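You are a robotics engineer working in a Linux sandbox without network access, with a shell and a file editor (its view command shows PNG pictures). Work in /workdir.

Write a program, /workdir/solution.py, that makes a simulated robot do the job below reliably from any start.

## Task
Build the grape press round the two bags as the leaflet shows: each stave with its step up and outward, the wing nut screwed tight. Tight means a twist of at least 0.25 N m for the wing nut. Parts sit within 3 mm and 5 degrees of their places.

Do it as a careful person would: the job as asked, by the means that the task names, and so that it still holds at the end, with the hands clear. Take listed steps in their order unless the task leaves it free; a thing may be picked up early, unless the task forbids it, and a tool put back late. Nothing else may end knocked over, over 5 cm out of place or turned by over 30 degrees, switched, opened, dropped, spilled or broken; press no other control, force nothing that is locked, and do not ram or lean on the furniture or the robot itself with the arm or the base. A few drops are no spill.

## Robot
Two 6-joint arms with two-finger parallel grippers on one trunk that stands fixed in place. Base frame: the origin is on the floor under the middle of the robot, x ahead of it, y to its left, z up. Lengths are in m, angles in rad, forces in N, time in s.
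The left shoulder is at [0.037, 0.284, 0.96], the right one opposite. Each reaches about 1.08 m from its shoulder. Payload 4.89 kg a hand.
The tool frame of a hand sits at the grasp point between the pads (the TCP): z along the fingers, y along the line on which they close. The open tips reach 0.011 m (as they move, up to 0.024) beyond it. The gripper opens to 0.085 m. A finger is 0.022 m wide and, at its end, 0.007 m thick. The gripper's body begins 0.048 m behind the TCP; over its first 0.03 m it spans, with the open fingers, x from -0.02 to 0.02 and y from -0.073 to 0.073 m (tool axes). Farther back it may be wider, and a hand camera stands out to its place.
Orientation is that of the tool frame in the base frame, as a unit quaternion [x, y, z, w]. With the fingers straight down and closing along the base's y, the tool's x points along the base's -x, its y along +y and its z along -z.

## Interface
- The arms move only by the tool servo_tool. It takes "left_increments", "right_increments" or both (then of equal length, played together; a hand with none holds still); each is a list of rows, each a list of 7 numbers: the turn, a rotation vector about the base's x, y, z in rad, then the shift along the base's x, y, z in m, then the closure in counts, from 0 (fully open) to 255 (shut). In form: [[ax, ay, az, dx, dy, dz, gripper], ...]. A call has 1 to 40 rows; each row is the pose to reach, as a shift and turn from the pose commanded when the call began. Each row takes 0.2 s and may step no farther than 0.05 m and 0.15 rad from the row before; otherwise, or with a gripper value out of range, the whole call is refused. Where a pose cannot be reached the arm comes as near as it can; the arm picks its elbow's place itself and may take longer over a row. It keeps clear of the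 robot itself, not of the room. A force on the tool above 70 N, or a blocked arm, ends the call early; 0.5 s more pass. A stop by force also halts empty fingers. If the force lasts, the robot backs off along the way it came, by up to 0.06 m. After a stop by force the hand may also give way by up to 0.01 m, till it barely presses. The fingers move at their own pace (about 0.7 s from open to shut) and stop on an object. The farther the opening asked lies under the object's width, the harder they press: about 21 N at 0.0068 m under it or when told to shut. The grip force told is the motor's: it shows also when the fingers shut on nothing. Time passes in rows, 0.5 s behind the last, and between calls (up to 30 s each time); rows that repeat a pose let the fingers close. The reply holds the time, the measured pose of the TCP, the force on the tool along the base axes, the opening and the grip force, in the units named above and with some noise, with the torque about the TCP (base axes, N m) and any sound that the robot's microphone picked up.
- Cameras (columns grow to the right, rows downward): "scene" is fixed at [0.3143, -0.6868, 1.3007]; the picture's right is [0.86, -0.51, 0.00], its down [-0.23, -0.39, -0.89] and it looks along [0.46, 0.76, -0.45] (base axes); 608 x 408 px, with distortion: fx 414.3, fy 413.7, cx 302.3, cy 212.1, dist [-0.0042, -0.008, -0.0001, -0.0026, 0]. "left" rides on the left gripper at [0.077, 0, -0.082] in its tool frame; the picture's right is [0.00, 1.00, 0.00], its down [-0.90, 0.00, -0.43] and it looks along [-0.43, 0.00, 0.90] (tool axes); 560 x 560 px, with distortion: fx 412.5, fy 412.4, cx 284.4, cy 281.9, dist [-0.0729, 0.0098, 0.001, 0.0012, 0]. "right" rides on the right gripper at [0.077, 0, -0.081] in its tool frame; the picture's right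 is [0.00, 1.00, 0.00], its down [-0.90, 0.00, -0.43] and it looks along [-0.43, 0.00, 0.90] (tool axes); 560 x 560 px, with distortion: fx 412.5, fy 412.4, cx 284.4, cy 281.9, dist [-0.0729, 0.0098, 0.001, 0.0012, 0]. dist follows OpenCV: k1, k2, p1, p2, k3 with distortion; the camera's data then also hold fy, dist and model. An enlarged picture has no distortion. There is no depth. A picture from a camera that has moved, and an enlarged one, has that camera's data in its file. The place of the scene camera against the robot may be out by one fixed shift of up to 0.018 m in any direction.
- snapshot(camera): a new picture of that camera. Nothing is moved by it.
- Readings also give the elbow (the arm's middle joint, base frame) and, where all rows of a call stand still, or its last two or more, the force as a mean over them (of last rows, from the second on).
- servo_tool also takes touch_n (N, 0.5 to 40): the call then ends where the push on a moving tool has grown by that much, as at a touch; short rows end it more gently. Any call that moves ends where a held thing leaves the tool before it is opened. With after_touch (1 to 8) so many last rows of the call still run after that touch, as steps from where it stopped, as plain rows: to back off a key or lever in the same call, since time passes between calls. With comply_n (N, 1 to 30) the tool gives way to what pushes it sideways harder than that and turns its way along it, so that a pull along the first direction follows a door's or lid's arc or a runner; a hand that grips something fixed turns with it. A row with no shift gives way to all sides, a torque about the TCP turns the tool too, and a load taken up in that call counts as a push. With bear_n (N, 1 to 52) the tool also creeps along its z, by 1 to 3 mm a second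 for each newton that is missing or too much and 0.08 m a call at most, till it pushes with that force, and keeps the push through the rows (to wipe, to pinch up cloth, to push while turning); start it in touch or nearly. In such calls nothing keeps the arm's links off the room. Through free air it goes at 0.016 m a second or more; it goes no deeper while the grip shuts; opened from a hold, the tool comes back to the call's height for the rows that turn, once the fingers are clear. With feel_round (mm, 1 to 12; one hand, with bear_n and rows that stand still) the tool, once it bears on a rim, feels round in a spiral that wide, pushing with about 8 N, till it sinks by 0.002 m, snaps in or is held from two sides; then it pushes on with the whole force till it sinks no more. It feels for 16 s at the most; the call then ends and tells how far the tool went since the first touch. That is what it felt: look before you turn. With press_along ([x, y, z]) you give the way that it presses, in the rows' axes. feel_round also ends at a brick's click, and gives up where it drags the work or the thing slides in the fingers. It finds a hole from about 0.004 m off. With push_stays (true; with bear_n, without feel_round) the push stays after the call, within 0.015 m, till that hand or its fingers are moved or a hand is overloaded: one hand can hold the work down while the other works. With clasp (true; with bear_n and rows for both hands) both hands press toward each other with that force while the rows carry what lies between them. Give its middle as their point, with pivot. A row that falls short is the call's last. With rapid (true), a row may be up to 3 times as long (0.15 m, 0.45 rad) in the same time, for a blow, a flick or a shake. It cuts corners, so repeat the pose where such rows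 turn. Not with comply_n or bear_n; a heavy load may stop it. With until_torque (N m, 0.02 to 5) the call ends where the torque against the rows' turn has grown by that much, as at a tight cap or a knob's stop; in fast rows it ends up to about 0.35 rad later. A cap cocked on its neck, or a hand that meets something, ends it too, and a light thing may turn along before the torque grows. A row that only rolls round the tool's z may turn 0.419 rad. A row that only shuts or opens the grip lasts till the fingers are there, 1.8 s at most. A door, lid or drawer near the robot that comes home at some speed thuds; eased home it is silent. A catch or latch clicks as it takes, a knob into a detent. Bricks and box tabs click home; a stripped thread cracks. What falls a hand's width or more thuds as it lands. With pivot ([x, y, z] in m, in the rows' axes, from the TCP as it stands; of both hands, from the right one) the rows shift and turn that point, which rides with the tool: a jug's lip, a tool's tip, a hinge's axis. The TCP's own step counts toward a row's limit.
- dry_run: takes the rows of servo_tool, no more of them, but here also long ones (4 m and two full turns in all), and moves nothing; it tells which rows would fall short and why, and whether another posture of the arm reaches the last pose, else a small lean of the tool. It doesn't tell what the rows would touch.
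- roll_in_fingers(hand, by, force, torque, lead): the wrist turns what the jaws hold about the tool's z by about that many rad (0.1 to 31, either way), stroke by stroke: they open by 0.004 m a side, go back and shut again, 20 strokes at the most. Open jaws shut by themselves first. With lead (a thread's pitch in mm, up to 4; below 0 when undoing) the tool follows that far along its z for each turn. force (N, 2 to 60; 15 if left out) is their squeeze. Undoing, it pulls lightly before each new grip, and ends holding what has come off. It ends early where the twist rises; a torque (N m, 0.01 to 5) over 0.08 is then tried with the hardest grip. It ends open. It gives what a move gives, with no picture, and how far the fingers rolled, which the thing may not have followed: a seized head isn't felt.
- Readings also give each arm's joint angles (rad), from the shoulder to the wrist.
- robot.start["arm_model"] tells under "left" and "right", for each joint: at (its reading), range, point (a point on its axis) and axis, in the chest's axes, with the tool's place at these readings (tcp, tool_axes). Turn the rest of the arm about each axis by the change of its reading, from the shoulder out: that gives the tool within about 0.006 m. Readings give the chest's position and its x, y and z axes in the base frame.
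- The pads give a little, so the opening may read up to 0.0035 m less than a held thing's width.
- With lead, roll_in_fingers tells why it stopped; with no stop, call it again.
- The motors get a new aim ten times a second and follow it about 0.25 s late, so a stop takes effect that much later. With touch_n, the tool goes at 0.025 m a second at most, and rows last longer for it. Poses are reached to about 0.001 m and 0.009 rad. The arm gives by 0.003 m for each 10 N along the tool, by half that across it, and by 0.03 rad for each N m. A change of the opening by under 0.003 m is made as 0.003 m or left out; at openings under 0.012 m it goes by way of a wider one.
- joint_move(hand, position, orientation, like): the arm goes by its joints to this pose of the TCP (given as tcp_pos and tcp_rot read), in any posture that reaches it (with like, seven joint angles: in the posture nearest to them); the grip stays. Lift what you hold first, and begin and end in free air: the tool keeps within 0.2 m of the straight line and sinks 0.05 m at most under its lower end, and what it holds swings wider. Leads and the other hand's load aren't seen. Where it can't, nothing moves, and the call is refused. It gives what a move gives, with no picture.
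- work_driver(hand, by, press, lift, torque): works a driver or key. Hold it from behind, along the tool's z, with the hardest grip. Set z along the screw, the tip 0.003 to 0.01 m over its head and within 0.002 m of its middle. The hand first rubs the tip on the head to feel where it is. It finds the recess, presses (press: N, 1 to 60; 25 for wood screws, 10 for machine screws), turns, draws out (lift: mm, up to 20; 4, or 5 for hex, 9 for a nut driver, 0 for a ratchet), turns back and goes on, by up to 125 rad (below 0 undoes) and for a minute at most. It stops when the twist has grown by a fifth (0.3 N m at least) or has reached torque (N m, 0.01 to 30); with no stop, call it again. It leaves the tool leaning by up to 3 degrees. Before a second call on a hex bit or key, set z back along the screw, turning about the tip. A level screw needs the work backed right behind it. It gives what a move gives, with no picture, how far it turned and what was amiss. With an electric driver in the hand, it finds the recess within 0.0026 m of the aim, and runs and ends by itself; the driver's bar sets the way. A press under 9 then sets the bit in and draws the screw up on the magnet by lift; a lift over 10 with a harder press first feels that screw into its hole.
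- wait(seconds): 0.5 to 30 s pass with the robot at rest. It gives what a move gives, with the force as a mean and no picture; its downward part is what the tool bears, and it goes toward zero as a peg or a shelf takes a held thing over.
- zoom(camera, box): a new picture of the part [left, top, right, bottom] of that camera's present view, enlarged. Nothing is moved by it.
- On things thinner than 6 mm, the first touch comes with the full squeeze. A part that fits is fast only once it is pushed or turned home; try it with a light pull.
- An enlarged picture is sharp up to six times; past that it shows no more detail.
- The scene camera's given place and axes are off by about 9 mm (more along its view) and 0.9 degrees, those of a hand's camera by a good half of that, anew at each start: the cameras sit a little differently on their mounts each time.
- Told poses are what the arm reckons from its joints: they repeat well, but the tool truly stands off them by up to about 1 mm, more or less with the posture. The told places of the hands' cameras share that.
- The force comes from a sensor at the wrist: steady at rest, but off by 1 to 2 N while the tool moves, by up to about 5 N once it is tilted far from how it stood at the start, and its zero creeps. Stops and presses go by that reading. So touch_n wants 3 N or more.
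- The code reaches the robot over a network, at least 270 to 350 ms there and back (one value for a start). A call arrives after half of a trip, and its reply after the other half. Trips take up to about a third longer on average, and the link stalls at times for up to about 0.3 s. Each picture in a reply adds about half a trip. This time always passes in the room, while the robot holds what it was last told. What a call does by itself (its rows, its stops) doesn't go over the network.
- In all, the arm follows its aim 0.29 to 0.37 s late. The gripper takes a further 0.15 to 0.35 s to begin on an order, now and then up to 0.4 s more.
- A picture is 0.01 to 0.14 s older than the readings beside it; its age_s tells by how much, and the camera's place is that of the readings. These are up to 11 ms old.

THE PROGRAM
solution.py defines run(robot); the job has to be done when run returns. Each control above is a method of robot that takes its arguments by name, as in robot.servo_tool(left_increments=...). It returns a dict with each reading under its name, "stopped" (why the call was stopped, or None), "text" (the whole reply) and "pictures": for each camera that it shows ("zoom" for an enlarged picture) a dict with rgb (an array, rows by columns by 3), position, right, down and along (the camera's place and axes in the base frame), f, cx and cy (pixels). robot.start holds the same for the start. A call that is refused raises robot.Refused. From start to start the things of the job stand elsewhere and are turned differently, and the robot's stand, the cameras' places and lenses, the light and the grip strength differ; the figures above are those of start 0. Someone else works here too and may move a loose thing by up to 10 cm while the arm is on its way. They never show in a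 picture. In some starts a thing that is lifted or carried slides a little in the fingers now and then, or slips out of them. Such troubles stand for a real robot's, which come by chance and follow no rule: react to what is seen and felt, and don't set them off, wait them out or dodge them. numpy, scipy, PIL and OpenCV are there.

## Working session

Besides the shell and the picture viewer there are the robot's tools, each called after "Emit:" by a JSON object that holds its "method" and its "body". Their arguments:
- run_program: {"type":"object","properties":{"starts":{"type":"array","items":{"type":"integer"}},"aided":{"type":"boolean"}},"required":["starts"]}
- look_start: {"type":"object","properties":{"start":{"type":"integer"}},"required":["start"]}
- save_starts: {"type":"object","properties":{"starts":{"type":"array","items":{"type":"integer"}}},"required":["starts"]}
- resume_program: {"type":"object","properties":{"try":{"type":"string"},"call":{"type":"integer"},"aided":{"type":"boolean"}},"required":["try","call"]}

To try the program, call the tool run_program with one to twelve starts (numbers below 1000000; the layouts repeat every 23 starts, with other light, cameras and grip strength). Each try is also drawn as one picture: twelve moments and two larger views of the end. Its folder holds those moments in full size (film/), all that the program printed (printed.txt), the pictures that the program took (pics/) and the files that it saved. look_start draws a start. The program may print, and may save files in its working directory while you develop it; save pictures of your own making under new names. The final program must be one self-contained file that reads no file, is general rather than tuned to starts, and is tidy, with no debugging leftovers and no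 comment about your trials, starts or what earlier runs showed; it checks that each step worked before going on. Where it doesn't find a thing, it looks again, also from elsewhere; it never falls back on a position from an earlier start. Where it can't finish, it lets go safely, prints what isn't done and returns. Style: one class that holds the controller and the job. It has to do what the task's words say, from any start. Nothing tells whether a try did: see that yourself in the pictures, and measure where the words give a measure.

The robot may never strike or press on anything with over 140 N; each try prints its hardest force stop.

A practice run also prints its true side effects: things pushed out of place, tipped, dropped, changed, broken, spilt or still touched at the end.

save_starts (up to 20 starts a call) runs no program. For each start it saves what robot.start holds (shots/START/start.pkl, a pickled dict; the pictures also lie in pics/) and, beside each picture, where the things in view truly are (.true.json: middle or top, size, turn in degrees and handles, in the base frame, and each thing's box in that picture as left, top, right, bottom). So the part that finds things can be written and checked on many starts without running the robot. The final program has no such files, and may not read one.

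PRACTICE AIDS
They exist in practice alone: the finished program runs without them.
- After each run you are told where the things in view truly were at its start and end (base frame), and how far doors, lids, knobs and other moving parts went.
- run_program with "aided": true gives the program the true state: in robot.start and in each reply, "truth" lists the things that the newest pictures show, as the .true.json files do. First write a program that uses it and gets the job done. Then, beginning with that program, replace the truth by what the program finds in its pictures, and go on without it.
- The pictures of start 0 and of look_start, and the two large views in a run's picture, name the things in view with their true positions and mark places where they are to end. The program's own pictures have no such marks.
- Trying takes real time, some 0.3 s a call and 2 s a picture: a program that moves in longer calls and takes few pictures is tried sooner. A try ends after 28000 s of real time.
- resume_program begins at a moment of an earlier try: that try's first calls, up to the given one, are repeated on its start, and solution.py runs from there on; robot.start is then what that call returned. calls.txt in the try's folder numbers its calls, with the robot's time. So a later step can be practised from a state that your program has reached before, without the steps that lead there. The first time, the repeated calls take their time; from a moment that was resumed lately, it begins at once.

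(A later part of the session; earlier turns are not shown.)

```bash
cd /workdir; cat src/60_handling.py src/70_job.py src/90_run.py
```

```text
    # ------------------------------------------------------------------ taking and setting down

    def feel_to(self, hand, goals, step=0.005, touch=6):
        """Moves slowly through these poses; ends early at a touch."""
        return self.play({hand: self.way(hand, goals, step)}, touch_n=touch)

    def let_go(self, hand, opening, rise=0.045, back=0.0):
        """Opens the fingers and draws them up, after drawing them back on the level by so much."""
        T, self.held[hand] = self.tool[hand], None
        out = self.pose(-back * T[:3, 2] * (1, 1, 0.05)) @ T
        way = self.way(hand, [out], 0.005) + self.way(hand, [self.above(out, rise)], 0.012, start=out)
        self.play({hand: [opening, opening] + way})

    def holding(self, hand):
        hold = self.held[hand] and self.held[hand].hold
        return hold and max(hold.width - 0.0055, 0.0007) < self.width[hand] < hold.width + 0.0035 + 0.04 * hold.slant

    def upthrust(self, hand):
        return self.reading[hand + "_wrist_force"][2]

    def way_out(self, hand, part):
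        """The level shift that a part needs, before it is lifted, to come out from under the press's bowl or spout."""
        points = np.vstack([self.surface(piece, 0.006) for piece in self.pieces(part.kind, part.pose)])
        points = points[points[:, 2] < TABLE + FLOOR - 0.004]
        outward = (self.middle(part.kind, part.pose) - self.press[hand][:3, 3]) * (1, 1, 0)
        bowl = self.walls(self.pieces("press", self.press[hand])[:4])
        others = self.walls(self.surroundings(hand, part.pose[:3, 3], part, with_press=False))
        if len(points) and self.room(points, bowl) < 0.003:
            for distance in np.arange(0.004, 0.05, 0.004):
                for turn in (0, 0.5, -0.5, 1, -1):
                    shift = self.put(self.pose(yaw=turn), outward) * distance / norm(outward)
                    if self.room(points + shift, bowl + others) > 0.005:
                        return shift
        return np.zeros(3)

    def inward(self, hand, T):
        """The pose, moved in from the table's edge on the level, as far as there is room for the hand and its load."""
        held = self.held[hand]
        points = np.vstack([self.surface(piece, 0.006) for piece in self.pieces(held.part.kind, held.seat)])
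        walls = self.walls(self.surroundings(hand, T[:3, 3], held.part, 0.5))

        def free(G):
            room = min(self.room(self.put(G, points), walls), self.clearance(G, self.width[hand], walls))
            return (G[0, 3] < MID_TABLE and room > min(0.012, 0.4 * norm((G - T)[:3, 3]))
                    and self.reaches(hand, self.above(G, SAG)) and self.arm_clear(hand, G, walls))

        ends = [T]
        for step in self.arc(0.01, 8, 1.2):
            ends += takewhile(free, (self.pose((*(k * step), 0)) @ T for k in range(1, 26)))
        return max(ends, key=lambda G: G[0, 3] - 0.2 * norm((G - T)[:3, 3]))

    @staticmethod
    def likenesses(kind):
        """The turns in which a part looks much the same, though only the first is right."""
        return (0, np.pi) if kind == "stave" else (0,)

    def take(self, plan):
        """Looks at the part once more from close by, grips it and lifts it."""
        hand, part, hold = plan.hand, plan.part, plan.hold
        top = np.vstack(self.pieces(part.kind, part.pose))[:, 2].max()
        self.opening[hand] = plan.opening
        if not self.go(hand, self.raised(hand, part.pose @ hold.approach, max(top + 0.03, TABLE + 0.08))):
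            return False
        view = self.look(hand)
        fits = [self.best_fit([view], part.kind, part.pose, (turn,), part, 0.004, (16, 10, 6, 3, 2))
                for turn in self.likenesses(part.kind)]
        pose, support = fits[0]
        shift, part.pose = norm(self.middle(part.kind, pose) - self.middle(part.kind, part.pose)), pose
        if support < max(0.45, fits[-1][1] - 0.15) or shift > 0.006:
            return False
        goal = pose @ hold.approach
        self.feel_to(hand, [self.raised(hand, goal @ hold.before, top + 0.012), goal @ hold.before, goal])
        if norm(self.tool[hand][:3, 3] - goal[:3, 3]) < 0.004:
            self.play({hand: [0.0]})
        # The pads centre the part and bring it in line; along them it stays as it was.
        missed = inv(goal) @ self.tool[hand]
        missed = self.pose(missed[:3, 3] * (1, 0, 1), turn=self.turn_of(missed) * (0, 1, 0))
        self.held[hand] = Record(part=part, hold=hold, seat=inv(hold.grip @ missed))
        if self.opening[hand] or not self.holding(hand):
            self.failed += [goal] * self.astray(part)
            self.let_go(hand, plan.opening)
            return False
        aside = self.pose(self.way_out(hand, part)) @ self.tool[hand]
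        if not np.allclose(aside, self.tool[hand]):
            self.feel_to(hand, [self.above(self.tool[hand], 0.005), self.above(aside, 0.005)], touch=12)
        if self.holding(hand):
            lifted = self.above(self.tool[hand], 0.03)
            onward = [self.above(T, SAG) for T in (lifted, self.inward(hand, lifted))]
            self.play({hand: self.way(hand, [lifted], 0.008) + self.way(hand, onward, 0.02, start=lifted)})
        if not self.holding(hand):
            self.let_go(hand, plan.opening)
        return self.held[hand] is not None

    def vantage(self, hand, T):
        """A pose near this one from which the held part is seen against as little of its own colour as may be."""
        part, seat = self.held[hand].part, self.held[hand].seat
        points = self.put(seat, self.skin(part.kind, 400)[0]) + self.random.normal(0, 0.003, (400, 3))
        alike = [ConvexHull(piece).equations for thing in self.things for piece in self.pieces(thing.kind, thing.pose)
                 if thing is not part and COLOUR[thing.kind] == COLOUR[part.kind]]

        def clutter(G):
            view = Record(hand=hand, told=G @ self.mount[hand])
            behind = view.told[:3, 3] + 6 * (self.put(G, points) - view.told[:3, 3])
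            return 1 - self.uncovered(view, behind, alike).mean() + 1.5 * norm((G - T)[:3, 3])

        poses = [self.pose((*shift, 0)) @ T for length in (0.02, 0.04, 0.06) for shift in self.arc(length, 12)]
        return min([T] + [G for G in poses if self.reaches(hand, G)], key=clutter)

    def sight_held(self, hand, view):
        """Sees how the part sits in the fingers: it may have slid along the pads, or swung between them."""
        held = self.held[hand]
        kind, T = held.part.kind, view.tool @ held.seat
        frame = view.tool.copy()
        frame[:3, 3] = (T @ held.hold.bite)[:3, 3]
        firm = np.array((0.0015, 0.001, 0.002, 0.01 + held.hold.slant / 4, 0.04, 0.001 if kind == "stave" else 0.015))
        loose = firm * (3.5 if held.hold.width > 0.02 else (3.5, 1, 3.5, 1, 3.5, 1))

        def refit(slide, swing):
            start = self.above(frame @ self.pose(turn=(0, swing, 0)) @ inv(frame) @ T, -slide)
            pose, support = self.fit([view], kind, start, loose, (24, 16, 10, 5, 3, 2), frame=frame)
            x, _, z = self.put(inv(view.tool) @ pose, self.skin(kind, 2000)[0]).T
            between_pads = (abs(x) < 0.011) & (z < self.tip(self.width[hand]) - 0.004)
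            return pose, support * between_pads.any()

        best = self.fit([view], kind, T, firm, (16, 10, 5, 3, 2), frame=frame)
        for slides, swings in (((0, 0.01), (0, 0.15, -0.15)), ((0.02, 0.03), (0, 0.2, -0.2)),
                               ((0, 0.01), (0.35, -0.35, 0.55, -0.55, 0.75, -0.75))):
            if best[1] < 0.8:
                fits = [refit(slide, swing) for slide in slides for swing in swings]
                best = max([best] + [fit for fit in fits if fit[1] > best[1] + 0.15], key=lambda fit: fit[1])
        if best[1] > 0.4:
            held.seat = inv(view.tool) @ best[0]
        return best[1]

    def sight_press(self, hand, view):
        """The press's pose as this view has it, which spares a held part the errors of the camera and the arm."""
        held = self.held[hand]
        others = self.surroundings(hand, self.press[hand][:3, 3], held and held.part, 0.2, with_press=False)
        others += self.pieces(held.part.kind, view.tool @ held.seat) if held else []
        spread = (0.001, 0.001, 1e-5, 1e-5, 1e-5, 0.002)
        T, support = self.fit([view], "press", self.press[hand], spread, (4, 2, 1.5), others)
        return T if support > 0.4 else self.press[hand]

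    def insert(self, plan):
        """Lowers the held part into its guides in the press, or onto its station. Tells whether it's down."""
        hand, place, kind = plan.hand, plan.place, plan.part.kind
        held, press = self.held[hand], self.press[hand]
        entry = ENTRY[kind] - place[2, 3] if plan.final else 0.005

        def goal(height, aside=(0, 0)):
            return self.above(press @ place @ self.pose((*aside, 0)) @ inv(held.seat), height)

        def over():
            return self.raised(hand, goal(entry + 0.02))

        if not self.go(hand, self.vantage(hand, over())):
            return False
        for count, aside in enumerate(SEARCH * (0.0012 if kind == "stave" else 0.002)):
            if not self.holding(hand):
                break
            seen = self.sight_held(hand, self.look(hand)) > 0.4
            if count > 1 and not seen or not self.lands(hand, place):
                break
            self.feel_to(hand, [over(), goal(entry + 0.005)])
            if not self.holding(hand):
                break
            if plan.final:
                press = self.sight_press(hand, self.look(hand))
            within, hanging = goal(max(entry - 0.004, 0), aside), self.upthrust(hand)
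            stopped = self.play({hand: self.way(hand, [goal(entry + 0.003, aside), within], 0.002)
                                 + self.way(hand, [goal(-0.002)], 0.005, start=within)}, touch_n=8)
            if not stopped and self.upthrust(hand) < hanging + 1.2:
                self.feel_to(hand, [goal(-0.03)], 0.0015, touch=4)
            if self.holding(hand) and (abs(self.tool[hand][2, 3] - goal(0)[2, 3]) < 0.005 or not plan.final):
                plan.part.pose = press @ place
                return True
            self.feel_to(hand, [self.above(self.tool[hand], 0.004), goal(entry + 0.005)], touch=25)
            self.play({hand: self.way(hand, [over(), self.vantage(hand, over())], 0.012)})
        return False

    def release(self, hand, tipped=False):
        """Lets the held part go. One that stands on its edge is stroked toward its foot by the upper finger."""
        self.let_go(hand, self.slack(hand), back=0.07 * tipped)

    def put_back(self, hand):
        """Lowers the held part where it was taken, till it touches, and lets it go."""
        goal = self.held[hand].part.pose @ inv(self.held[hand].seat)
        self.go(hand, self.raised(hand, goal))
        self.feel_to(hand, [self.above(goal, -0.002)])
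        self.release(hand)

    def dislodge(self, part):
        """Bears lightly on a hemmed-in part with the shut fingers, and draws it toward free space."""
        way = self.way_free(part)
        if way:
            hand, T, shift = way
            self.opening[hand] = 0.0
            if self.go(hand, self.raised(hand, T)):
                self.feel_to(hand, [self.above(T, -0.004)], touch=4)
                self.play({hand: self.way(hand, [self.pose(shift) @ self.tool[hand]], 0.003)}, bear_n=10)
                self.let_go(hand, 0.0)

    def seated(self, views, part):
        """The pose in which these views show a part that was just put in, its support, and whether it is right."""
        others = self.surroundings(views[0].hand, part.pose[:3, 3], part)
        middle, spread = self.pose(self.middle(part.kind, np.eye(4))), (0.002, 0.002, 0.001, 0.02, 0.02, 0.05)
        fits = [self.fit(views, part.kind, part.pose @ self.pose(yaw=yaw), spread, (6, 4, 2), others)
                for yaw in self.likenesses(part.kind)]
        T, support = fits[-1] if fits[-1][1] > fits[0][1] + 0.12 else fits[0]
        seen = support > (0.7 if len(views) == 1 else 0.55)
        centred = norm(((T - part.pose) @ middle)[:2, 3]) < 0.0025
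        return T, support, seen and centred and self.near(T @ middle, part.pose @ middle, 0.003, 0.08)

    def inspect(self, hand, part):
        """Looks whether a part sits in its place, from all round if in doubt. Tells whether it was seen."""
        part.placed = self.seated([self.look(hand)], part)[2]
        if not part.placed:
            T, support, part.placed = self.seated(self.close_views(part.pose[:3, 3]), part)
            if not part.placed:
                part.pose = T
                return support > 0.7
        return True

    # ------------------------------------------------------------------ the wing nut

    def twist(self, hand):
        """The torque with which the nut resists being screwed down."""
        return self.reading[hand + "_wrist_torque"][2]

    def turning(self, hand, T, step):
        """Poses from this one that turn the nut clockwise about the spindle, as far as the arm and one call go."""
        axis = self.pose(T[:3, 3] if T[2, 2] < -0.9999 else self.press[hand][:3, 3])
        poses = [axis @ self.pose(yaw=-k * step) @ inv(axis) @ T for k in range(1, 36)]
        return list(takewhile(lambda G: self.reaches(hand, G) and self.posture(hand, G)[1] > -2.75, poses))

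    def hub_grip(self, hand, nut):
        """The grip on the nut's hub that gives the longest stroke. It leans only where the arm is too short."""
        def grip(yaw, lean):
            tool = self.tool_pose((0, 0, self.tip(0.028) - 0.01 + 0.011 * abs(lean)), np.pi / 2)
            return nut.pose @ self.pose((0, 0, 0.017), yaw) @ self.pose(turn=(lean, 0, 0)) @ tool

        grips = [grip(yaw, 0) for yaw in (0, np.pi)]
        if self.posture(hand, grips[0])[0] > FULL_REACH - 0.002:
            grips = [grip(yaw + askew, lean) for askew in (0, 0.4, -0.4) for yaw in (0, np.pi) for lean in (0.3, -0.3)]
        return max(grips, key=lambda T: len(self.turning(hand, T, 0.2)) if self.reaches(hand, T) else -1)

    def turner(self, hand, nut):
        """The hand to turn the nut, or None. If the one that brought it is stretched too far, the other takes over."""
        stretch = {side: self.posture(side, self.tool_pose(nut.pose[:3, 3] + (0, 0, 0.03)))[0] for side in HANDS}
        other = HANDS[hand == "left"]
        if stretch[hand] < max(FULL_REACH - 0.005, stretch[other] + 0.005):
            return hand
        self.let_go(hand, 0.072)
        nut.pose = self.press[other] @ inv(self.press[hand]) @ nut.pose
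        self.opening[other] = 0.072
        return other if self.go(other, self.above(self.hub_grip(other, nut), 0.04)) else None

    def snug(self, hand):
        """Turns on in small steps, feeling the twist at rest after each. Tells whether it has become enough."""
        for count in range(20):
            poses = self.turning(hand, self.tool[hand], 0.02)
            if not poses or not self.holding(hand) or count > 5 and self.twist(hand) < 0.4 * TWIST:
                break
            self.play({hand: poses[:1] * 4})
            if self.twist(hand) > 1.5 * TWIST:
                return True
        return False

    def regrip(self, hand, nut):
        """Opens round the wings, turns back, looks where the nut is and takes its hub again."""
        if self.held[hand]:
            T, self.held[hand] = self.tool[hand] @ self.held[hand].seat, None
            nut.pose = self.pose((*nut.pose[:2, 3], T[2, 3]), self.yaw_of(T))
        self.play({hand: [0.072]})
        self.play({hand: self.way(hand, [self.hub_grip(hand, nut)], 0.005, 0.3)}, rapid=True)
        view, spread = self.look(hand), (0.0005, 0.0005, 0.003, 1e-5, 1e-5, 0.3)
        T, support = max((self.fit([view], "nut", nut.pose @ self.pose(yaw=yaw), spread, (24, 16, 10, 5, 3, 2))
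                          for yaw in np.arange(6) * np.pi / 6), key=lambda fit: fit[1])
        if support > 0.4:
            nut.pose = T
            self.play({hand: self.way(hand, [self.hub_grip(hand, nut)], 0.005) + [0.0]})
            self.held[hand] = Record(part=nut, hold=Record(width=0.028, slant=0), seat=inv(self.tool[hand]) @ T)

    def tighten(self, hand):
        """Screws the held nut down, stroke by stroke. Tells whether it lies on the block with the twist asked for."""
        nut, tight = self.held[hand].part, False
        hand = self.turner(hand, nut)
        if not hand:
            return False
        for _ in range(60):
            gap = nut.pose[2, 3] - TABLE - BLOCK_TOP
            poses = self.turning(hand, self.tool[hand], 0.14 if gap > 0.0015 else 0.04) if self.holding(hand) else []
            if len(poses) < 3:
                self.regrip(hand, nut)
            elif self.play({hand: poses}, bear_n=3, until_torque=0.6 * TWIST) and self.snug(hand):
                tight = gap < 0.004
                break
        self.let_go(hand, 0.072)
        return tight

    # ------------------------------------------------------------------ the job

    def in_press(self, part):
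        return norm((self.middle(part.kind, part.pose) - self.press["left"][:3, 3])[:2]) < SOCKET_RADIUS + 0.015

    def astray(self, part):
        return bool(part.pose[2, 2] < 0.995 or self.in_press(part))

    def loose(self, kind):
        return [part for part in self.every(kind) if not part.placed]

    def choose(self, kind, places):
        """The part and the plan for the first of these places, leaving parts that suit the later ones.

        What has fallen or sits badly comes first, as it may be in the way.
        """
        for part in filter(self.astray, self.loose(kind)):
            plan = self.rescue(part, places[0])
            if plan or self.in_press(part):
                return plan
        parts = [part for part in self.loose(kind) if not self.astray(part)]
        holds = [self.holds(part) for part in parts]
        costs = np.full((len(parts), len(places)), 50.0)
        for i, part in enumerate(parts):
            crowding = 2 * np.exp((0.1 - norm((part.pose - self.press["left"])[:2, 3])) / 0.04)
            for j, alike in enumerate(places):
                options = self.options(part, alike, holds[i])
                costs[i, j] = (options[0][0] if options else 50) + crowding * j
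        totals = []
        for i in range(len(parts)):
            rest = np.delete(costs, i, axis=0)[:, 1:]
            totals.append(costs[i, 0] + rest[linear_sum_assignment(rest)].sum())
        plans = []
        for way_round in (self.plan, self.by_station):
            for i in np.argsort(totals):
                plans += filter(None, [way_round(parts[i], places[0])])
                if plans and plans[-1].cost < 10:
                    return plans[-1]
        return min(plans, key=lambda plan: plan.cost, default=None)

    def deliver(self, plan):
        """Brings the part in the hand to its place or, where it won't go in, to a station.

        Tells whether it's known where the part then is. The nut stays in the hand, to be screwed down.
        """
        hand, part = plan.hand, plan.part
        down = self.insert(plan)
        if not down and self.holding(hand):
            plan = self.retreat(plan)
            down = plan and self.insert(plan)
        if not self.holding(hand):
            self.let_go(hand, OPEN, 0)
            return False
        if not down:
            self.put_back(hand)
            return False
        if plan.final and part.kind == "nut":
            part.placed = True
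            return True
        self.release(hand, plan.tipped)
        return self.inspect(hand, part) if plan.final else not plan.tipped

    def install(self, kind, places):
        """Puts a part at the first of these places; where something is amiss, it looks round and begins anew."""
        self.failed, self.futile, searches = [], [], 0
        for count in range(TRIES):
            searches += not self.loose(kind)
            if searches > SEARCHES:
                break
            plan = self.choose(kind, places)
            if not plan:
                stuck = [part for part in self.loose(kind) if self.astray(part) or count and kind != "stave"]
                part = max(stuck, key=self.astray, default=None)
                if part:
                    self.dislodge(part)
                self.look_round(part)
            elif not (self.take(plan) and self.deliver(plan)):
                self.futile.append(plan)
                self.look_round(plan.part)
            elif plan.part.placed:
                return True
            elif plan.final:
                self.futile.append(plan)
        return False

    def steps(self):
        """The leaflet's steps: a kind of part and its places in the press, each with the poses that are alike."""
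        def sides(height):
            return [self.pose((0, 0, height), yaw) for yaw in (0, np.pi)]

        def any_turn(height):
            return [self.pose((0, 0, height), yaw) for yaw in np.arange(6) * np.pi / 3]

        sockets = [self.pose(yaw=(k - 3) * np.pi / 6) @ self.pose((SOCKET_RADIUS, 0, FLOOR)) for k in range(12)]
        off_rib = self.pose((0.0006, 0, 0))
        return [("bag", [[T @ off_rib] for T in sides(FLOOR)]), ("stave", [[T] for T in sockets]),
                ("hoop", [sides(STEP_TOP)]), ("board", [[T] for T in sides(BAG_TOP)]),
                ("block", [any_turn(BATTEN_TOP)]), ("nut", [any_turn(THREAD_TOP)])]

    def prepare(self):
        """Finds the press and the parts."""
        for shift in SHIFTS:
            views = self.survey(shift)
            first = [self.view_of(hand, self.robot.start["pictures"][hand]) for hand in HANDS]
            for hand in HANDS:
                self.balance([view for view in first + views if view.hand == hand])
            if self.find_press(first + views):
                self.look_round(views=views)
                return True
        return False

    def build(self):
        """Does the job, and tells what of it is left undone."""
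        todo, tight = [(kind, places[k:]) for kind, places in self.steps() for k in range(len(places))], False
        try:
            found = self.prepare()
            while found and todo and self.install(*todo[0]):
                del todo[0]
            tight = not todo and self.tighten(next(filter(self.held.get, HANDS)))
        except self.robot.Refused as refusal:
            print("The robot refused a move:", refusal)
        for hand in filter(self.held.get, HANDS):
            if self.held[hand].part.placed:
                self.release(hand)
            else:
                self.put_back(hand)
        self.withdraw()
        kinds = [kind for kind, _ in todo]
        left = [f"{kinds.count(kind)} x {kind}" for kind in dict.fromkeys(kinds)] + ["tightening the wing nut"]
        print("The press is built and the wing nut is tight." if tight else "Not done: " + ", ".join(left))


def run(robot):
    GrapePress(robot).build()
```

```bash
cd /workdir; cat src/30_pictures.py src/40_finding.py
```

```text
    # ------------------------------------------------------------------ pictures

    def look(self, hand):
        view = self.view_of(hand, self.robot.snapshot(camera=hand)["pictures"][hand])
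        self.tool[hand] = view.tool
        return view

    def view_of(self, hand, picture):
        """A picture without its distortion, with the camera's told pose and the hand's outline in it."""
        focus = np.array([picture["f"], picture.get("fy", picture["f"])])
        middle = np.array([picture["cx"], picture["cy"]])
        K = np.array([[focus[0], 0, middle[0]], [0, focus[1], middle[1]], [0, 0, 1]])
        size, distortion = picture["rgb"].shape[1::-1], np.array(picture.get("dist", [0] * 5), float)
        maps = cv2.initUndistortRectifyMap(K, distortion, None, K, size, cv2.CV_32FC1)
        rgb = cv2.remap(picture["rgb"].astype(np.float32), *maps, cv2.INTER_CUBIC, borderMode=cv2.BORDER_REPLICATE)
        told = self.told_camera(picture)
        view = Record(hand=hand, rgb=cv2.GaussianBlur(rgb, (0, 0), 0.6), focus=focus, middle=middle, told=told,
                      tool=told @ inv(self.mount[hand]), colours=None)
        fingers = [self.put(view.tool, piece) for piece in self.hand_shape(self.width[hand])[:8]]
        rim = 5 if hand in self.calibrated else 45
        view.hidden = cv2.dilate(self.render(view, fingers), np.ones((rim, rim), np.uint8)) > 0
        return view

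    @staticmethod
    def told_camera(picture):
        T = np.eye(4)
        axes = np.array([picture["right"], picture["down"], picture["along"]]).T
        T[:3, :3], T[:3, 3] = Rotation.from_matrix(axes).as_matrix(), picture["position"]
        return T

    def camera(self, view):
        return view.told @ self.mount_error[view.hand]

    def project(self, view, points):
        camera = self.camera(view)
        local = (np.asarray(points) - camera[:3, 3]) @ camera[:3, :3]
        return local[..., :2] / np.maximum(local[..., 2:], 0.01) * view.focus + view.middle

    @staticmethod
    def paint(size, patches):
        """A mask that covers the convex hull of each set of pixel positions."""
        mask = np.zeros(size, np.uint8)
        for corners in patches:
            hull = cv2.convexHull(np.clip(corners, -5000, 5000).astype(np.float32))
            cv2.fillConvexPoly(mask, np.round(hull * 16).astype(np.int32), 1, shift=4)
        return mask

    def render(self, view, pieces):
        return self.paint(view.rgb.shape[:2], [self.project(view, piece) for piece in pieces])

    @staticmethod
    def sample(image, pixels, outside=0):
        """The image's values at an array of pixel positions."""
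        if not pixels.size:
            return np.zeros(pixels.shape[:-1] + image.shape[2:])
        at = pixels.astype(np.float32).reshape(len(pixels), -1, 2)
        values = cv2.remap(image, at, None, cv2.INTER_LINEAR, borderMode=cv2.BORDER_CONSTANT, borderValue=outside)
        return values.reshape(pixels.shape[:-1] + image.shape[2:])

    def in_sight(self, view, pixels):
        return self.sample(view.hidden.astype(np.float32), pixels, outside=1) < 0.01

    def table_grid(self, area, step, height):
        x, y = np.meshgrid(np.arange(area[0], area[1], step), np.arange(area[2], area[3], step), indexing="ij")
        return np.dstack([x, y, np.full_like(x, TABLE + height)])

    def balance(self, views):
        """Takes the table's colour in these views of one camera as that camera's grey."""
        grid = self.table_grid((0.66, 1.0, -0.5, 0.6), 0.01, 0).reshape(-1, 3)
        pixels = [self.project(view, grid) for view in views]
        colours = np.vstack([self.sample(v.rgb, p[self.in_sight(v, p)]) for v, p in zip(views, pixels)])
        self.grey[views[0].hand] = np.median(colours, axis=0).astype(np.float32)

    def colours(self, view):
        """How much each pixel looks like each material, from 0 to 1."""
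        if view.colours is None:
            balanced = cv2.GaussianBlur(view.rgb, (0, 0), 0.7) / self.grey[view.hand]
            hue, saturation, value = cv2.split(cv2.cvtColor(np.maximum(balanced, 1e-3), cv2.COLOR_RGB2HSV))
            hue = np.where(hue > 180, hue - 360, hue)

            def rise(x, low, high):
                return np.clip((x - low) / (high - low), 0, 1)

            strong = rise(saturation * value, 0.025, 0.05)
            view.colours = {
                "red": strong * rise(hue, -16, -8) * rise(hue, 15, 10) * rise(saturation, 0.2, 0.42),
                "purple": strong * rise(hue, -85, -70) * rise(hue, -10, -18) * rise(saturation, 0.07, 0.16),
                "black": rise(value, 0.68, 0.48) * rise(saturation * value, 0.11, 0.06),
                "wood": strong * rise(hue, 9, 15) * rise(hue, 58, 48) * rise(saturation, 0.1, 0.21)}
        return view.colours

    # ------------------------------------------------------------------ fitting shapes to pictures

    def uncovered(self, view, points, others):
        """Which points the camera sees past these convex pieces, each given by the planes of its faces."""
        eye, clear = self.camera(view)[:3, 3], np.ones(len(points), bool)
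        for planes in others:
            slope = (points - eye) @ planes[:, :3].T
            crossing = (0.0008 - planes[:, 3] - planes[:, :3] @ eye) / np.where(slope == 0, 1e-12, slope)
            enters, leaves = np.where(slope < 0, crossing, 0).max(axis=1), np.where(slope < 0, 1, crossing).min(axis=1)
            clear &= enters >= leaves.clip(max=0.995)
        return clear

    def outline(self, view, pieces, T, others=()):
        """Points on a shape's outline in this view (in its own frame), and the outward normals there."""
        points, normals = [], []
        for piece in pieces:
            pixels = self.project(view, self.put(T, piece))
            a = cv2.convexHull(pixels.astype(np.float32), returnPoints=False)[:, 0]
            b = np.roll(a, -1)
            along = pixels[b] - pixels[a]
            length = norm(along, axis=1)
            ends = np.cumsum(length)
            marks = np.linspace(0, ends[-1], int(np.clip(ends[-1] / 3, 4, 400)), endpoint=False) + 0.5
            edge = np.minimum(np.searchsorted(ends, marks), len(a) - 1)
            left = ((ends[edge] - marks) / np.maximum(length[edge], 1e-6))[:, None]
            points.append(piece[a[edge]] * left + piece[b[edge]] * (1 - left))
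            normals.append(along[edge][:, ::-1] * (1, -1) / np.maximum(length[edge], 1e-6)[:, None])
        points, normals = np.vstack(points), np.vstack(normals)
        pixels = self.project(view, self.put(T, points))
        body = self.render(view, [self.put(T, piece) for piece in pieces]).astype(np.float32)
        keep = self.sample(body, pixels + 2.5 * normals) < 0.3
        keep &= self.in_sight(view, pixels + 3.5 * normals) & self.in_sight(view, pixels - 3.5 * normals)
        keep[keep] = self.uncovered(view, self.put(T, points[keep]), others)
        return points[keep], normals[keep]

    def edges(self, view, pixels, normals, span, colour=None):
        """The likeliest edge along each normal: where it lies and how far it can be trusted, from 0 to 1."""
        steps = np.arange(-span - 2.5, span + 2.6, 0.5)
        line = pixels[:, None] + normals[:, None] * steps[:, None]
        profile = self.sample(view.rgb, line) / self.grey[view.hand]
        strength = norm(profile[:, 4:] - profile[:, :-4], axis=2)[:, 2:-2]
        score = np.sqrt(strength[:, 1:-1]) * np.exp(-0.5 * (steps[5:-5] / span) ** 2)
        score *= (strength[:, 1:-1] >= strength[:, 2:]) & (strength[:, 1:-1] > strength[:, :-2])
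        score *= self.in_sight(view, line[:, 10:]) & self.in_sight(view, line[:, :-10])
        fits = np.ones_like(score)
        if colour:
            likeness = self.sample(self.colours(view)[colour], line)
            fits = likeness[:, 1:-9] * (1 - 0.7 * likeness[:, 10:])
        rows, best = np.arange(len(pixels)), np.argmax(score * fits, axis=1)
        before, peak, after = (strength[rows, best + k] for k in range(3))
        offset = steps[5 + best] + 0.25 * np.clip((after - before) / (2 * peak - before - after + 1e-6), -1, 1)
        trust = np.clip(peak / 0.1 - 0.3, 0, 1) * np.sqrt(fits[rows, best]) * (score[rows, best] > 0)
        return pixels + normals * offset[:, None], trust

    def observe(self, view, kind, pieces, T, span, others=()):
        """Points on a shape's edges and their normals in the view; where the picture has them, how surely,
        and by how many pixels the real thing may depart from the shape."""
        def found(points, normals, colour, lumps=0.0):
            placed = self.put(T, points)
            slack = lumps * view.focus[0] / norm(placed - view.told[:3, 3], axis=1)
            reach = max(span, 2 * np.median(slack)) if len(slack) else span
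            return points, normals, *self.edges(view, self.project(view, placed), normals, reach, colour), slack

        seen = [found(*self.outline(view, pieces, T, others), COLOUR[kind], 0.001 * (kind == "bag"))]
        if kind == "bag" and T[2, 2] > 0.5:
            seen.append(found(*self.outline(view, self.shapes["tie"], T, others), "wood"))
        if kind == "board" and T[2, 2] > 0.5:
            seen.append(found(*self.outline(view, pieces[1:], T, others), None))
        if kind == "press" and span < 3:
            rims, tangents = self.socket_rims()
            clear = self.uncovered(view, self.put(T, rims), others)
            pixels = self.project(view, self.put(T, rims[clear]))
            along = self.project(view, self.put(T, (rims + 1e-3 * tangents)[clear])) - pixels
            seen.append(found(rims[clear], along[:, ::-1] * (1, -1) / norm(along, axis=1, keepdims=True), None))
        return (view, *map(np.concatenate, zip(*seen)))

    def fit(self, views, kind, T, spread, spans=(12, 6, 3, 2), others=(), pieces=None, frame=None):
        """Moves a shape until its outline lies on the pictures' edges.

        spread tells how far it may be off: shifts along the frame's axes, then turns about them (by default,
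        the base's axes at its middle). Returns the pose and its support: the share of the outline that lies on
        an edge, with more weight on the stretches that tell where the shape is.
        """
        pieces = self.shapes[kind] if pieces is None else pieces
        frame = self.pose(self.put(T, np.vstack(pieces).mean(axis=0))) if frame is None else frame
        others = [ConvexHull(piece).equations for piece in others]
        local, change, prior = inv(frame) @ T, np.zeros(6), np.diag(1 / np.square(spread))

        def moved(c):
            return frame @ self.pose(c[:3], turn=c[3:]) @ local

        def misses(c):
            return np.concatenate([((self.project(v, self.put(moved(c), p)) - q) * n).sum(axis=1)
                                   for v, p, n, q, *_ in seen])

        for span in spans:
            seen = [self.observe(view, kind, pieces, T, span, others) for view in views]
            trust, slack = (np.concatenate([item[k] for item in seen]) for k in (4, 5))
            if len(trust) < 15:
                return T, 0.0
            miss, step = misses(change), np.zeros(6)
            slopes = np.array([(misses(change + 1e-5 * axis) - miss) / 1e-5 for axis in np.eye(6)]).T
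            for scale in (span, span / 2, span / 4, span / 4):
                weights = trust / (1 + ((miss + slopes @ step) / np.maximum(scale, slack)) ** 2)
                weighted = slopes.T * weights / np.maximum(max(1.5, span / 2), 3 * slack) ** 2
                step = -np.linalg.solve(weighted @ slopes + prior, weighted @ miss + prior @ change)
            change += step
            T = moved(change)
        on_edge = (trust > 0.25) & (abs(misses(change)) < 1.5 + slack)
        telling = norm(slopes * spread, axis=1) / (1.5 + slack)
        return T, on_edge @ telling / telling.sum()

    # ------------------------------------------------------------------ finding things

    def footprints(self, views, colour, levels, step):
        """A map of where something of this colour may stand that reaches through both levels."""
        total, count = 0, 0
        for view in views:
            layers = [self.project(view, self.table_grid(AREA, step, level)) for level in levels]
            seen = self.in_sight(view, layers[0]) & self.in_sight(view, layers[1])
            total += seen * np.minimum(*(self.sample(self.colours(view)[colour], layer) for layer in layers))
            count += seen
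        return (total / np.maximum(count, 1)).astype(np.float32)

    def detect(self, views, kind, step=0.002):
        """Poses at which a thing of this kind, standing on the table, matches a coloured patch; the best first."""
        pieces = self.shapes[kind]
        corners = np.vstack(pieces)
        levels = (0.032, 0.046) if kind == "press" else corners[:, 2].max() * np.array([0.15, 0.6])
        middle = np.r_[(corners.min(axis=0) + corners.max(axis=0))[:2] / 2, 0]
        half = int(norm((corners - middle)[:, :2], axis=1).max() / step) + 7
        stamps = []
        for yaw in np.arange(0, 2 * np.pi, np.pi / 24):
            turned = self.pose(yaw=yaw) @ self.pose(-middle)
            fine = self.paint((4 * half + 2,) * 2,
                              [(self.put(turned, piece)[:, 1::-1] / step + half) * 2 + 0.5 for piece in pieces])
            inside = cv2.resize(fine.astype(np.float32), None, fx=0.5, fy=0.5, interpolation=cv2.INTER_AREA)
            band = abs(cv2.distanceTransform((inside < 0.5).astype(np.uint8), cv2.DIST_L2, 3) - 3.5) < 2
            stamps.append((turned, (inside / inside.sum() - 0.8 * band / band.sum()).astype(np.float32)))
        field = self.footprints(views, COLOUR[kind], levels, step)
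        padded, patches = np.pad(field, half), cv2.dilate((field > 0.35).astype(np.uint8), np.ones((5, 5)))
        count, _, stats, _ = cv2.connectedComponentsWithStats(patches)
        found = []
        for left, top, width, height, cells in stats[1:count]:
            if cells < 0.5 * inside.sum():
                continue
            patch = padded[top:top + height + 2 * half, left:left + width + 2 * half]
            scores = np.array([cv2.matchTemplate(patch, stamp, cv2.TM_CCORR) for _, stamp in stamps])
            for _ in range(3):
                k, i, j = np.unravel_index(np.argmax(scores), scores.shape)
                if scores[k, i, j] > 0.25:
                    at = (AREA[0] + (top + i) * step, AREA[2] + (left + j) * step, TABLE)
                    found.append((scores[k, i, j], self.pose(at) @ stamps[k][0]))
                scores[:, max(i - 15, 0):i + 16, max(j - 15, 0):j + 16] = 0
        return sorted(found, key=lambda item: -item[0])

    def calibrate(self, hand, views, press):
        """Finds how the hand's camera really sits, and the press with it, from views with different turns."""
        spread = np.array([0.008] * 3 + [0.015] * 3 + [0.05, 0.05, 0.3])
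        guess = np.zeros(9)

        def adopt(x):
            self.mount_error[hand] = self.pose(x[:3], turn=x[3:6])
            return press @ self.pose((x[6], x[7], 0), x[8])

        for span in (36, 20, 10, 5, 3, 2, 1.5, 1.5):
            T = adopt(guess)
            seen = [self.observe(view, "press", self.shapes["press"], T, span) for view in views]

            def misses(x):
                moved = adopt(x)
                return np.concatenate([((self.project(v, self.put(moved, p)) - q) * n).sum(axis=1) * trust
                                       for v, p, n, q, trust, _ in seen] + [0.5 * x / spread])

            solved = least_squares(misses, guess, loss="cauchy", f_scale=span / 4, x_scale=spread, max_nfev=12)
            guess = solved.x
        self.press[hand] = adopt(guess)
        trusted = np.concatenate([item[4] for item in seen]) > 0.25
        return np.mean(trusted & (abs(solved.fun[:-9]) < 1))

    def facing(self, point, yaw, height, back=0.02):
        """A tool pose, its fingers at that height, from which the camera has the point well in view."""
        ahead = np.array([np.cos(yaw), np.sin(yaw), 0])
        return self.tool_pose(np.r_[point[:2], height] - back * ahead, yaw)

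    def survey(self, shift=0.0):
        """Pictures of the whole table from above."""
        views = []
        self.withdraw()
        for left, right in ((0.52, -0.42), (0.20, -0.11)):
            self.travel({"left": self.tool_pose((0.73 + shift, left + shift, 1.13)),
                         "right": self.tool_pose((0.73 + shift, right + shift, 1.13))})
            views += [self.look(hand) for hand in HANDS]
        return views

    def turned_press(self, views, press):
        """The press's pose, turned about its axis till the spout and the feet fall on red, with none beside them."""
        marks = [(-r, y, 0.035, -0.5 if y else 1) for r in (0.104, 0.108, 0.112) for y in (-0.013, 0, 0.013)]
        marks += [(*self.put(self.pose(yaw=k * 2 * np.pi / 3), (0.118, y, 0.004)), 1)
                  for k in range(3) for y in (-0.007, 0.007)]
        marks, yaws, score = np.array(marks), np.radians(np.arange(-180, 180, 2)), 0
        for view in views:
            seen, support = self.fit([view], "press", press, (0.02, 0.02, 1e-5, 1e-5, 1e-5, 1e-5), (20, 10, 5),
                                     pieces=self.shapes["press"][:1])
            points = np.array([self.put(seen @ self.pose(yaw=yaw), marks[:, :3]) for yaw in yaws])
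            score += support * self.sample(self.colours(view)["red"], self.project(view, points)) @ marks[:, 3]
        spout_to_robot = 1 + 0.15 * np.cos(yaws + self.yaw_of(press))
        return press @ self.pose(yaw=yaws[np.argmax(score * spout_to_robot)])

    def find_press(self, views):
        """Finds the press, and calibrates both cameras on it."""
        found = self.detect(views, "press")
        if not found or found[0][0] < 0.5:
            return False
        press = self.turned_press(views, found[0][1])
        for hand, side in (("right", 1), ("left", -1)):
            own = [view for view in views if view.hand == hand
                   and norm(view.tool[:2, 3] - press[:2, 3]) < 0.45]
            for yaw, height in ((-1.2, 1.0), (0.35, 0.955), (1.95, 0.97)):
                self.go(hand, self.facing(press[:3, 3], side * yaw, height))
                own.append(self.look(hand))
            if self.calibrate(hand, own, press) < 0.4:
                self.mount_error[hand] = np.eye(4)
                return False
            self.calibrated.add(hand)
            press = self.press[hand]
        return True

    def pieces(self, kind, T):
        return [self.put(T, piece) for piece in self.shapes[kind]]

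    def middle(self, kind, T):
        corners = np.vstack(self.pieces(kind, T))
        return (corners.min(axis=0) + corners.max(axis=0)) / 2

    def surroundings(self, hand, spot, but=None, radius=0.15, with_press=True):
        """The convex pieces that come near a spot: of the press, and of all things but one."""
        pieces = self.pieces("press", self.press[hand]) if with_press else []
        for thing in self.things:
            if thing is not but:
                pieces += self.pieces(thing.kind, thing.pose)
        return [piece for piece in pieces
                if norm(np.clip(spot[:2], piece[:, :2].min(axis=0), piece[:, :2].max(axis=0)) - spot[:2]) < radius]

    def slots(self, rack):
        return [rack.pose @ self.pose((0, (k - 2.5) * STAVE_PITCH, RACK_FLOOR), np.pi / 2) for k in range(6)]

    def steepest(self, views, spot, count=3):
        """The views that show a spot best: those that have it in sight, the most nearly above it first."""
        def slant(view):
            sight = view.told[:3, 3] - spot
            return norm(sight[:2]) / sight[2]

        showing = [view for view in views if self.in_sight(view, self.project(view, [spot]))[0]]
        return sorted(showing, key=slant)[:count] or views[:1]

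    def best_fit(self, views, kind, T, turns, but=None, spread=0.008, spans=(14, 10, 6, 3, 2), pieces=None):
        """The best fit of a thing that stands on the table, begun from each of these turns about its middle."""
        spot = self.middle(kind, T)
        views = self.steepest(views, spot)
        others = self.surroundings(views[0].hand, spot, but, 0.12)
        spread = (spread, spread, 1e-5, 1e-5, 1e-5, {"block": 1e-5, "stave": 0.05}.get(kind, 0.3))
        fits = [self.fit(views, kind, self.pose(spot, turn) @ self.pose(-spot) @ T, spread, spans, others, pieces)
                for turn in turns]
        return max(fits, key=lambda item: item[1])

    def find_staves(self, views, rack):
        """Lists the staves that stand in a rack, with the side that their steps are on."""
        def wooden(slot):
            points = self.put(slot, self.box((-1, 1), (-8, 8), (75, 98)))
            return np.mean([self.sample(self.colours(view)["wood"], self.project(view, points))
                            for view in self.steepest(views, points.mean(axis=0))]) > 0.6

        post = self.box((-5, 5), (-12.5, 12.5), (0, 95))
        posts = [self.put(inv(rack.pose) @ slot, post) for slot in self.slots(rack) if wooden(slot)]
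        rack.pose, _ = self.best_fit(views, "rack", rack.pose, (0,), rack, pieces=self.shapes["rack"] + posts)
        staves = [Record(kind="stave", pose=slot, placed=False) for slot in self.slots(rack) if wooden(slot)]
        self.things += staves
        for stave in staves:
            stave.pose, stave.support = self.best_fit(views, "stave", stave.pose, (0, np.pi), stave, 0.001, (4, 2, 2))
        for stave in sorted(staves, key=lambda stave: stave.support):
            if stave.support < SURE or self.missing("stave") < 0:
                self.forget(stave)

    def find_parts(self, views):
        """Adds to the list those of the missing things that stand on the table as they should."""
        for kind in COUNT:
            for score, T in self.detect(views, kind) if kind != "stave" and self.missing(kind) else ():
                if score < 0.5 or not self.missing(kind):
                    break
                spot = self.middle(kind, T)
                if self.room(spot[None] * (1, 1, 0), self.walls(self.surroundings("left", spot))) < 0.005:
                    continue
                turns = {"bag": np.arange(10) * np.pi / 5, "nut": (0, np.pi / 2)}.get(kind, (0,))
                T, support = self.best_fit(views, kind, T, turns)
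                if support > (0.45 if kind == "rack" else SURE) and (kind != "bag" or self.tied(views, T) >= 0):
                    self.things.append(Record(kind=kind, pose=T, placed=False))
                    if kind == "rack":
                        self.find_staves(views, self.things[-1])

    def review(self, views):
        """Strikes from the list the loose things that are no longer where they were; with a rack, its staves."""
        for thing in [thing for thing in self.things if not thing.placed]:
            T, support = self.best_fit(views, thing.kind, thing.pose, (0,), thing, 0.003, (8, 4, 2))
            if support < 0.5 or not self.near(T, thing.pose, 0.004, 0.1):
                self.forget(thing)
                for stave in self.every("stave") if thing.kind == "rack" else ():
                    if any(norm((stave.pose - slot)[:3, 3]) < 0.006 for slot in self.slots(thing)):
                        self.forget(stave)

    def every(self, kind):
        return [thing for thing in self.things if thing.kind == kind]

    def missing(self, kind):
        return COUNT[kind] - len(self.every(kind))

    def forget(self, thing):
        self.things = [other for other in self.things if other is not thing]
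```

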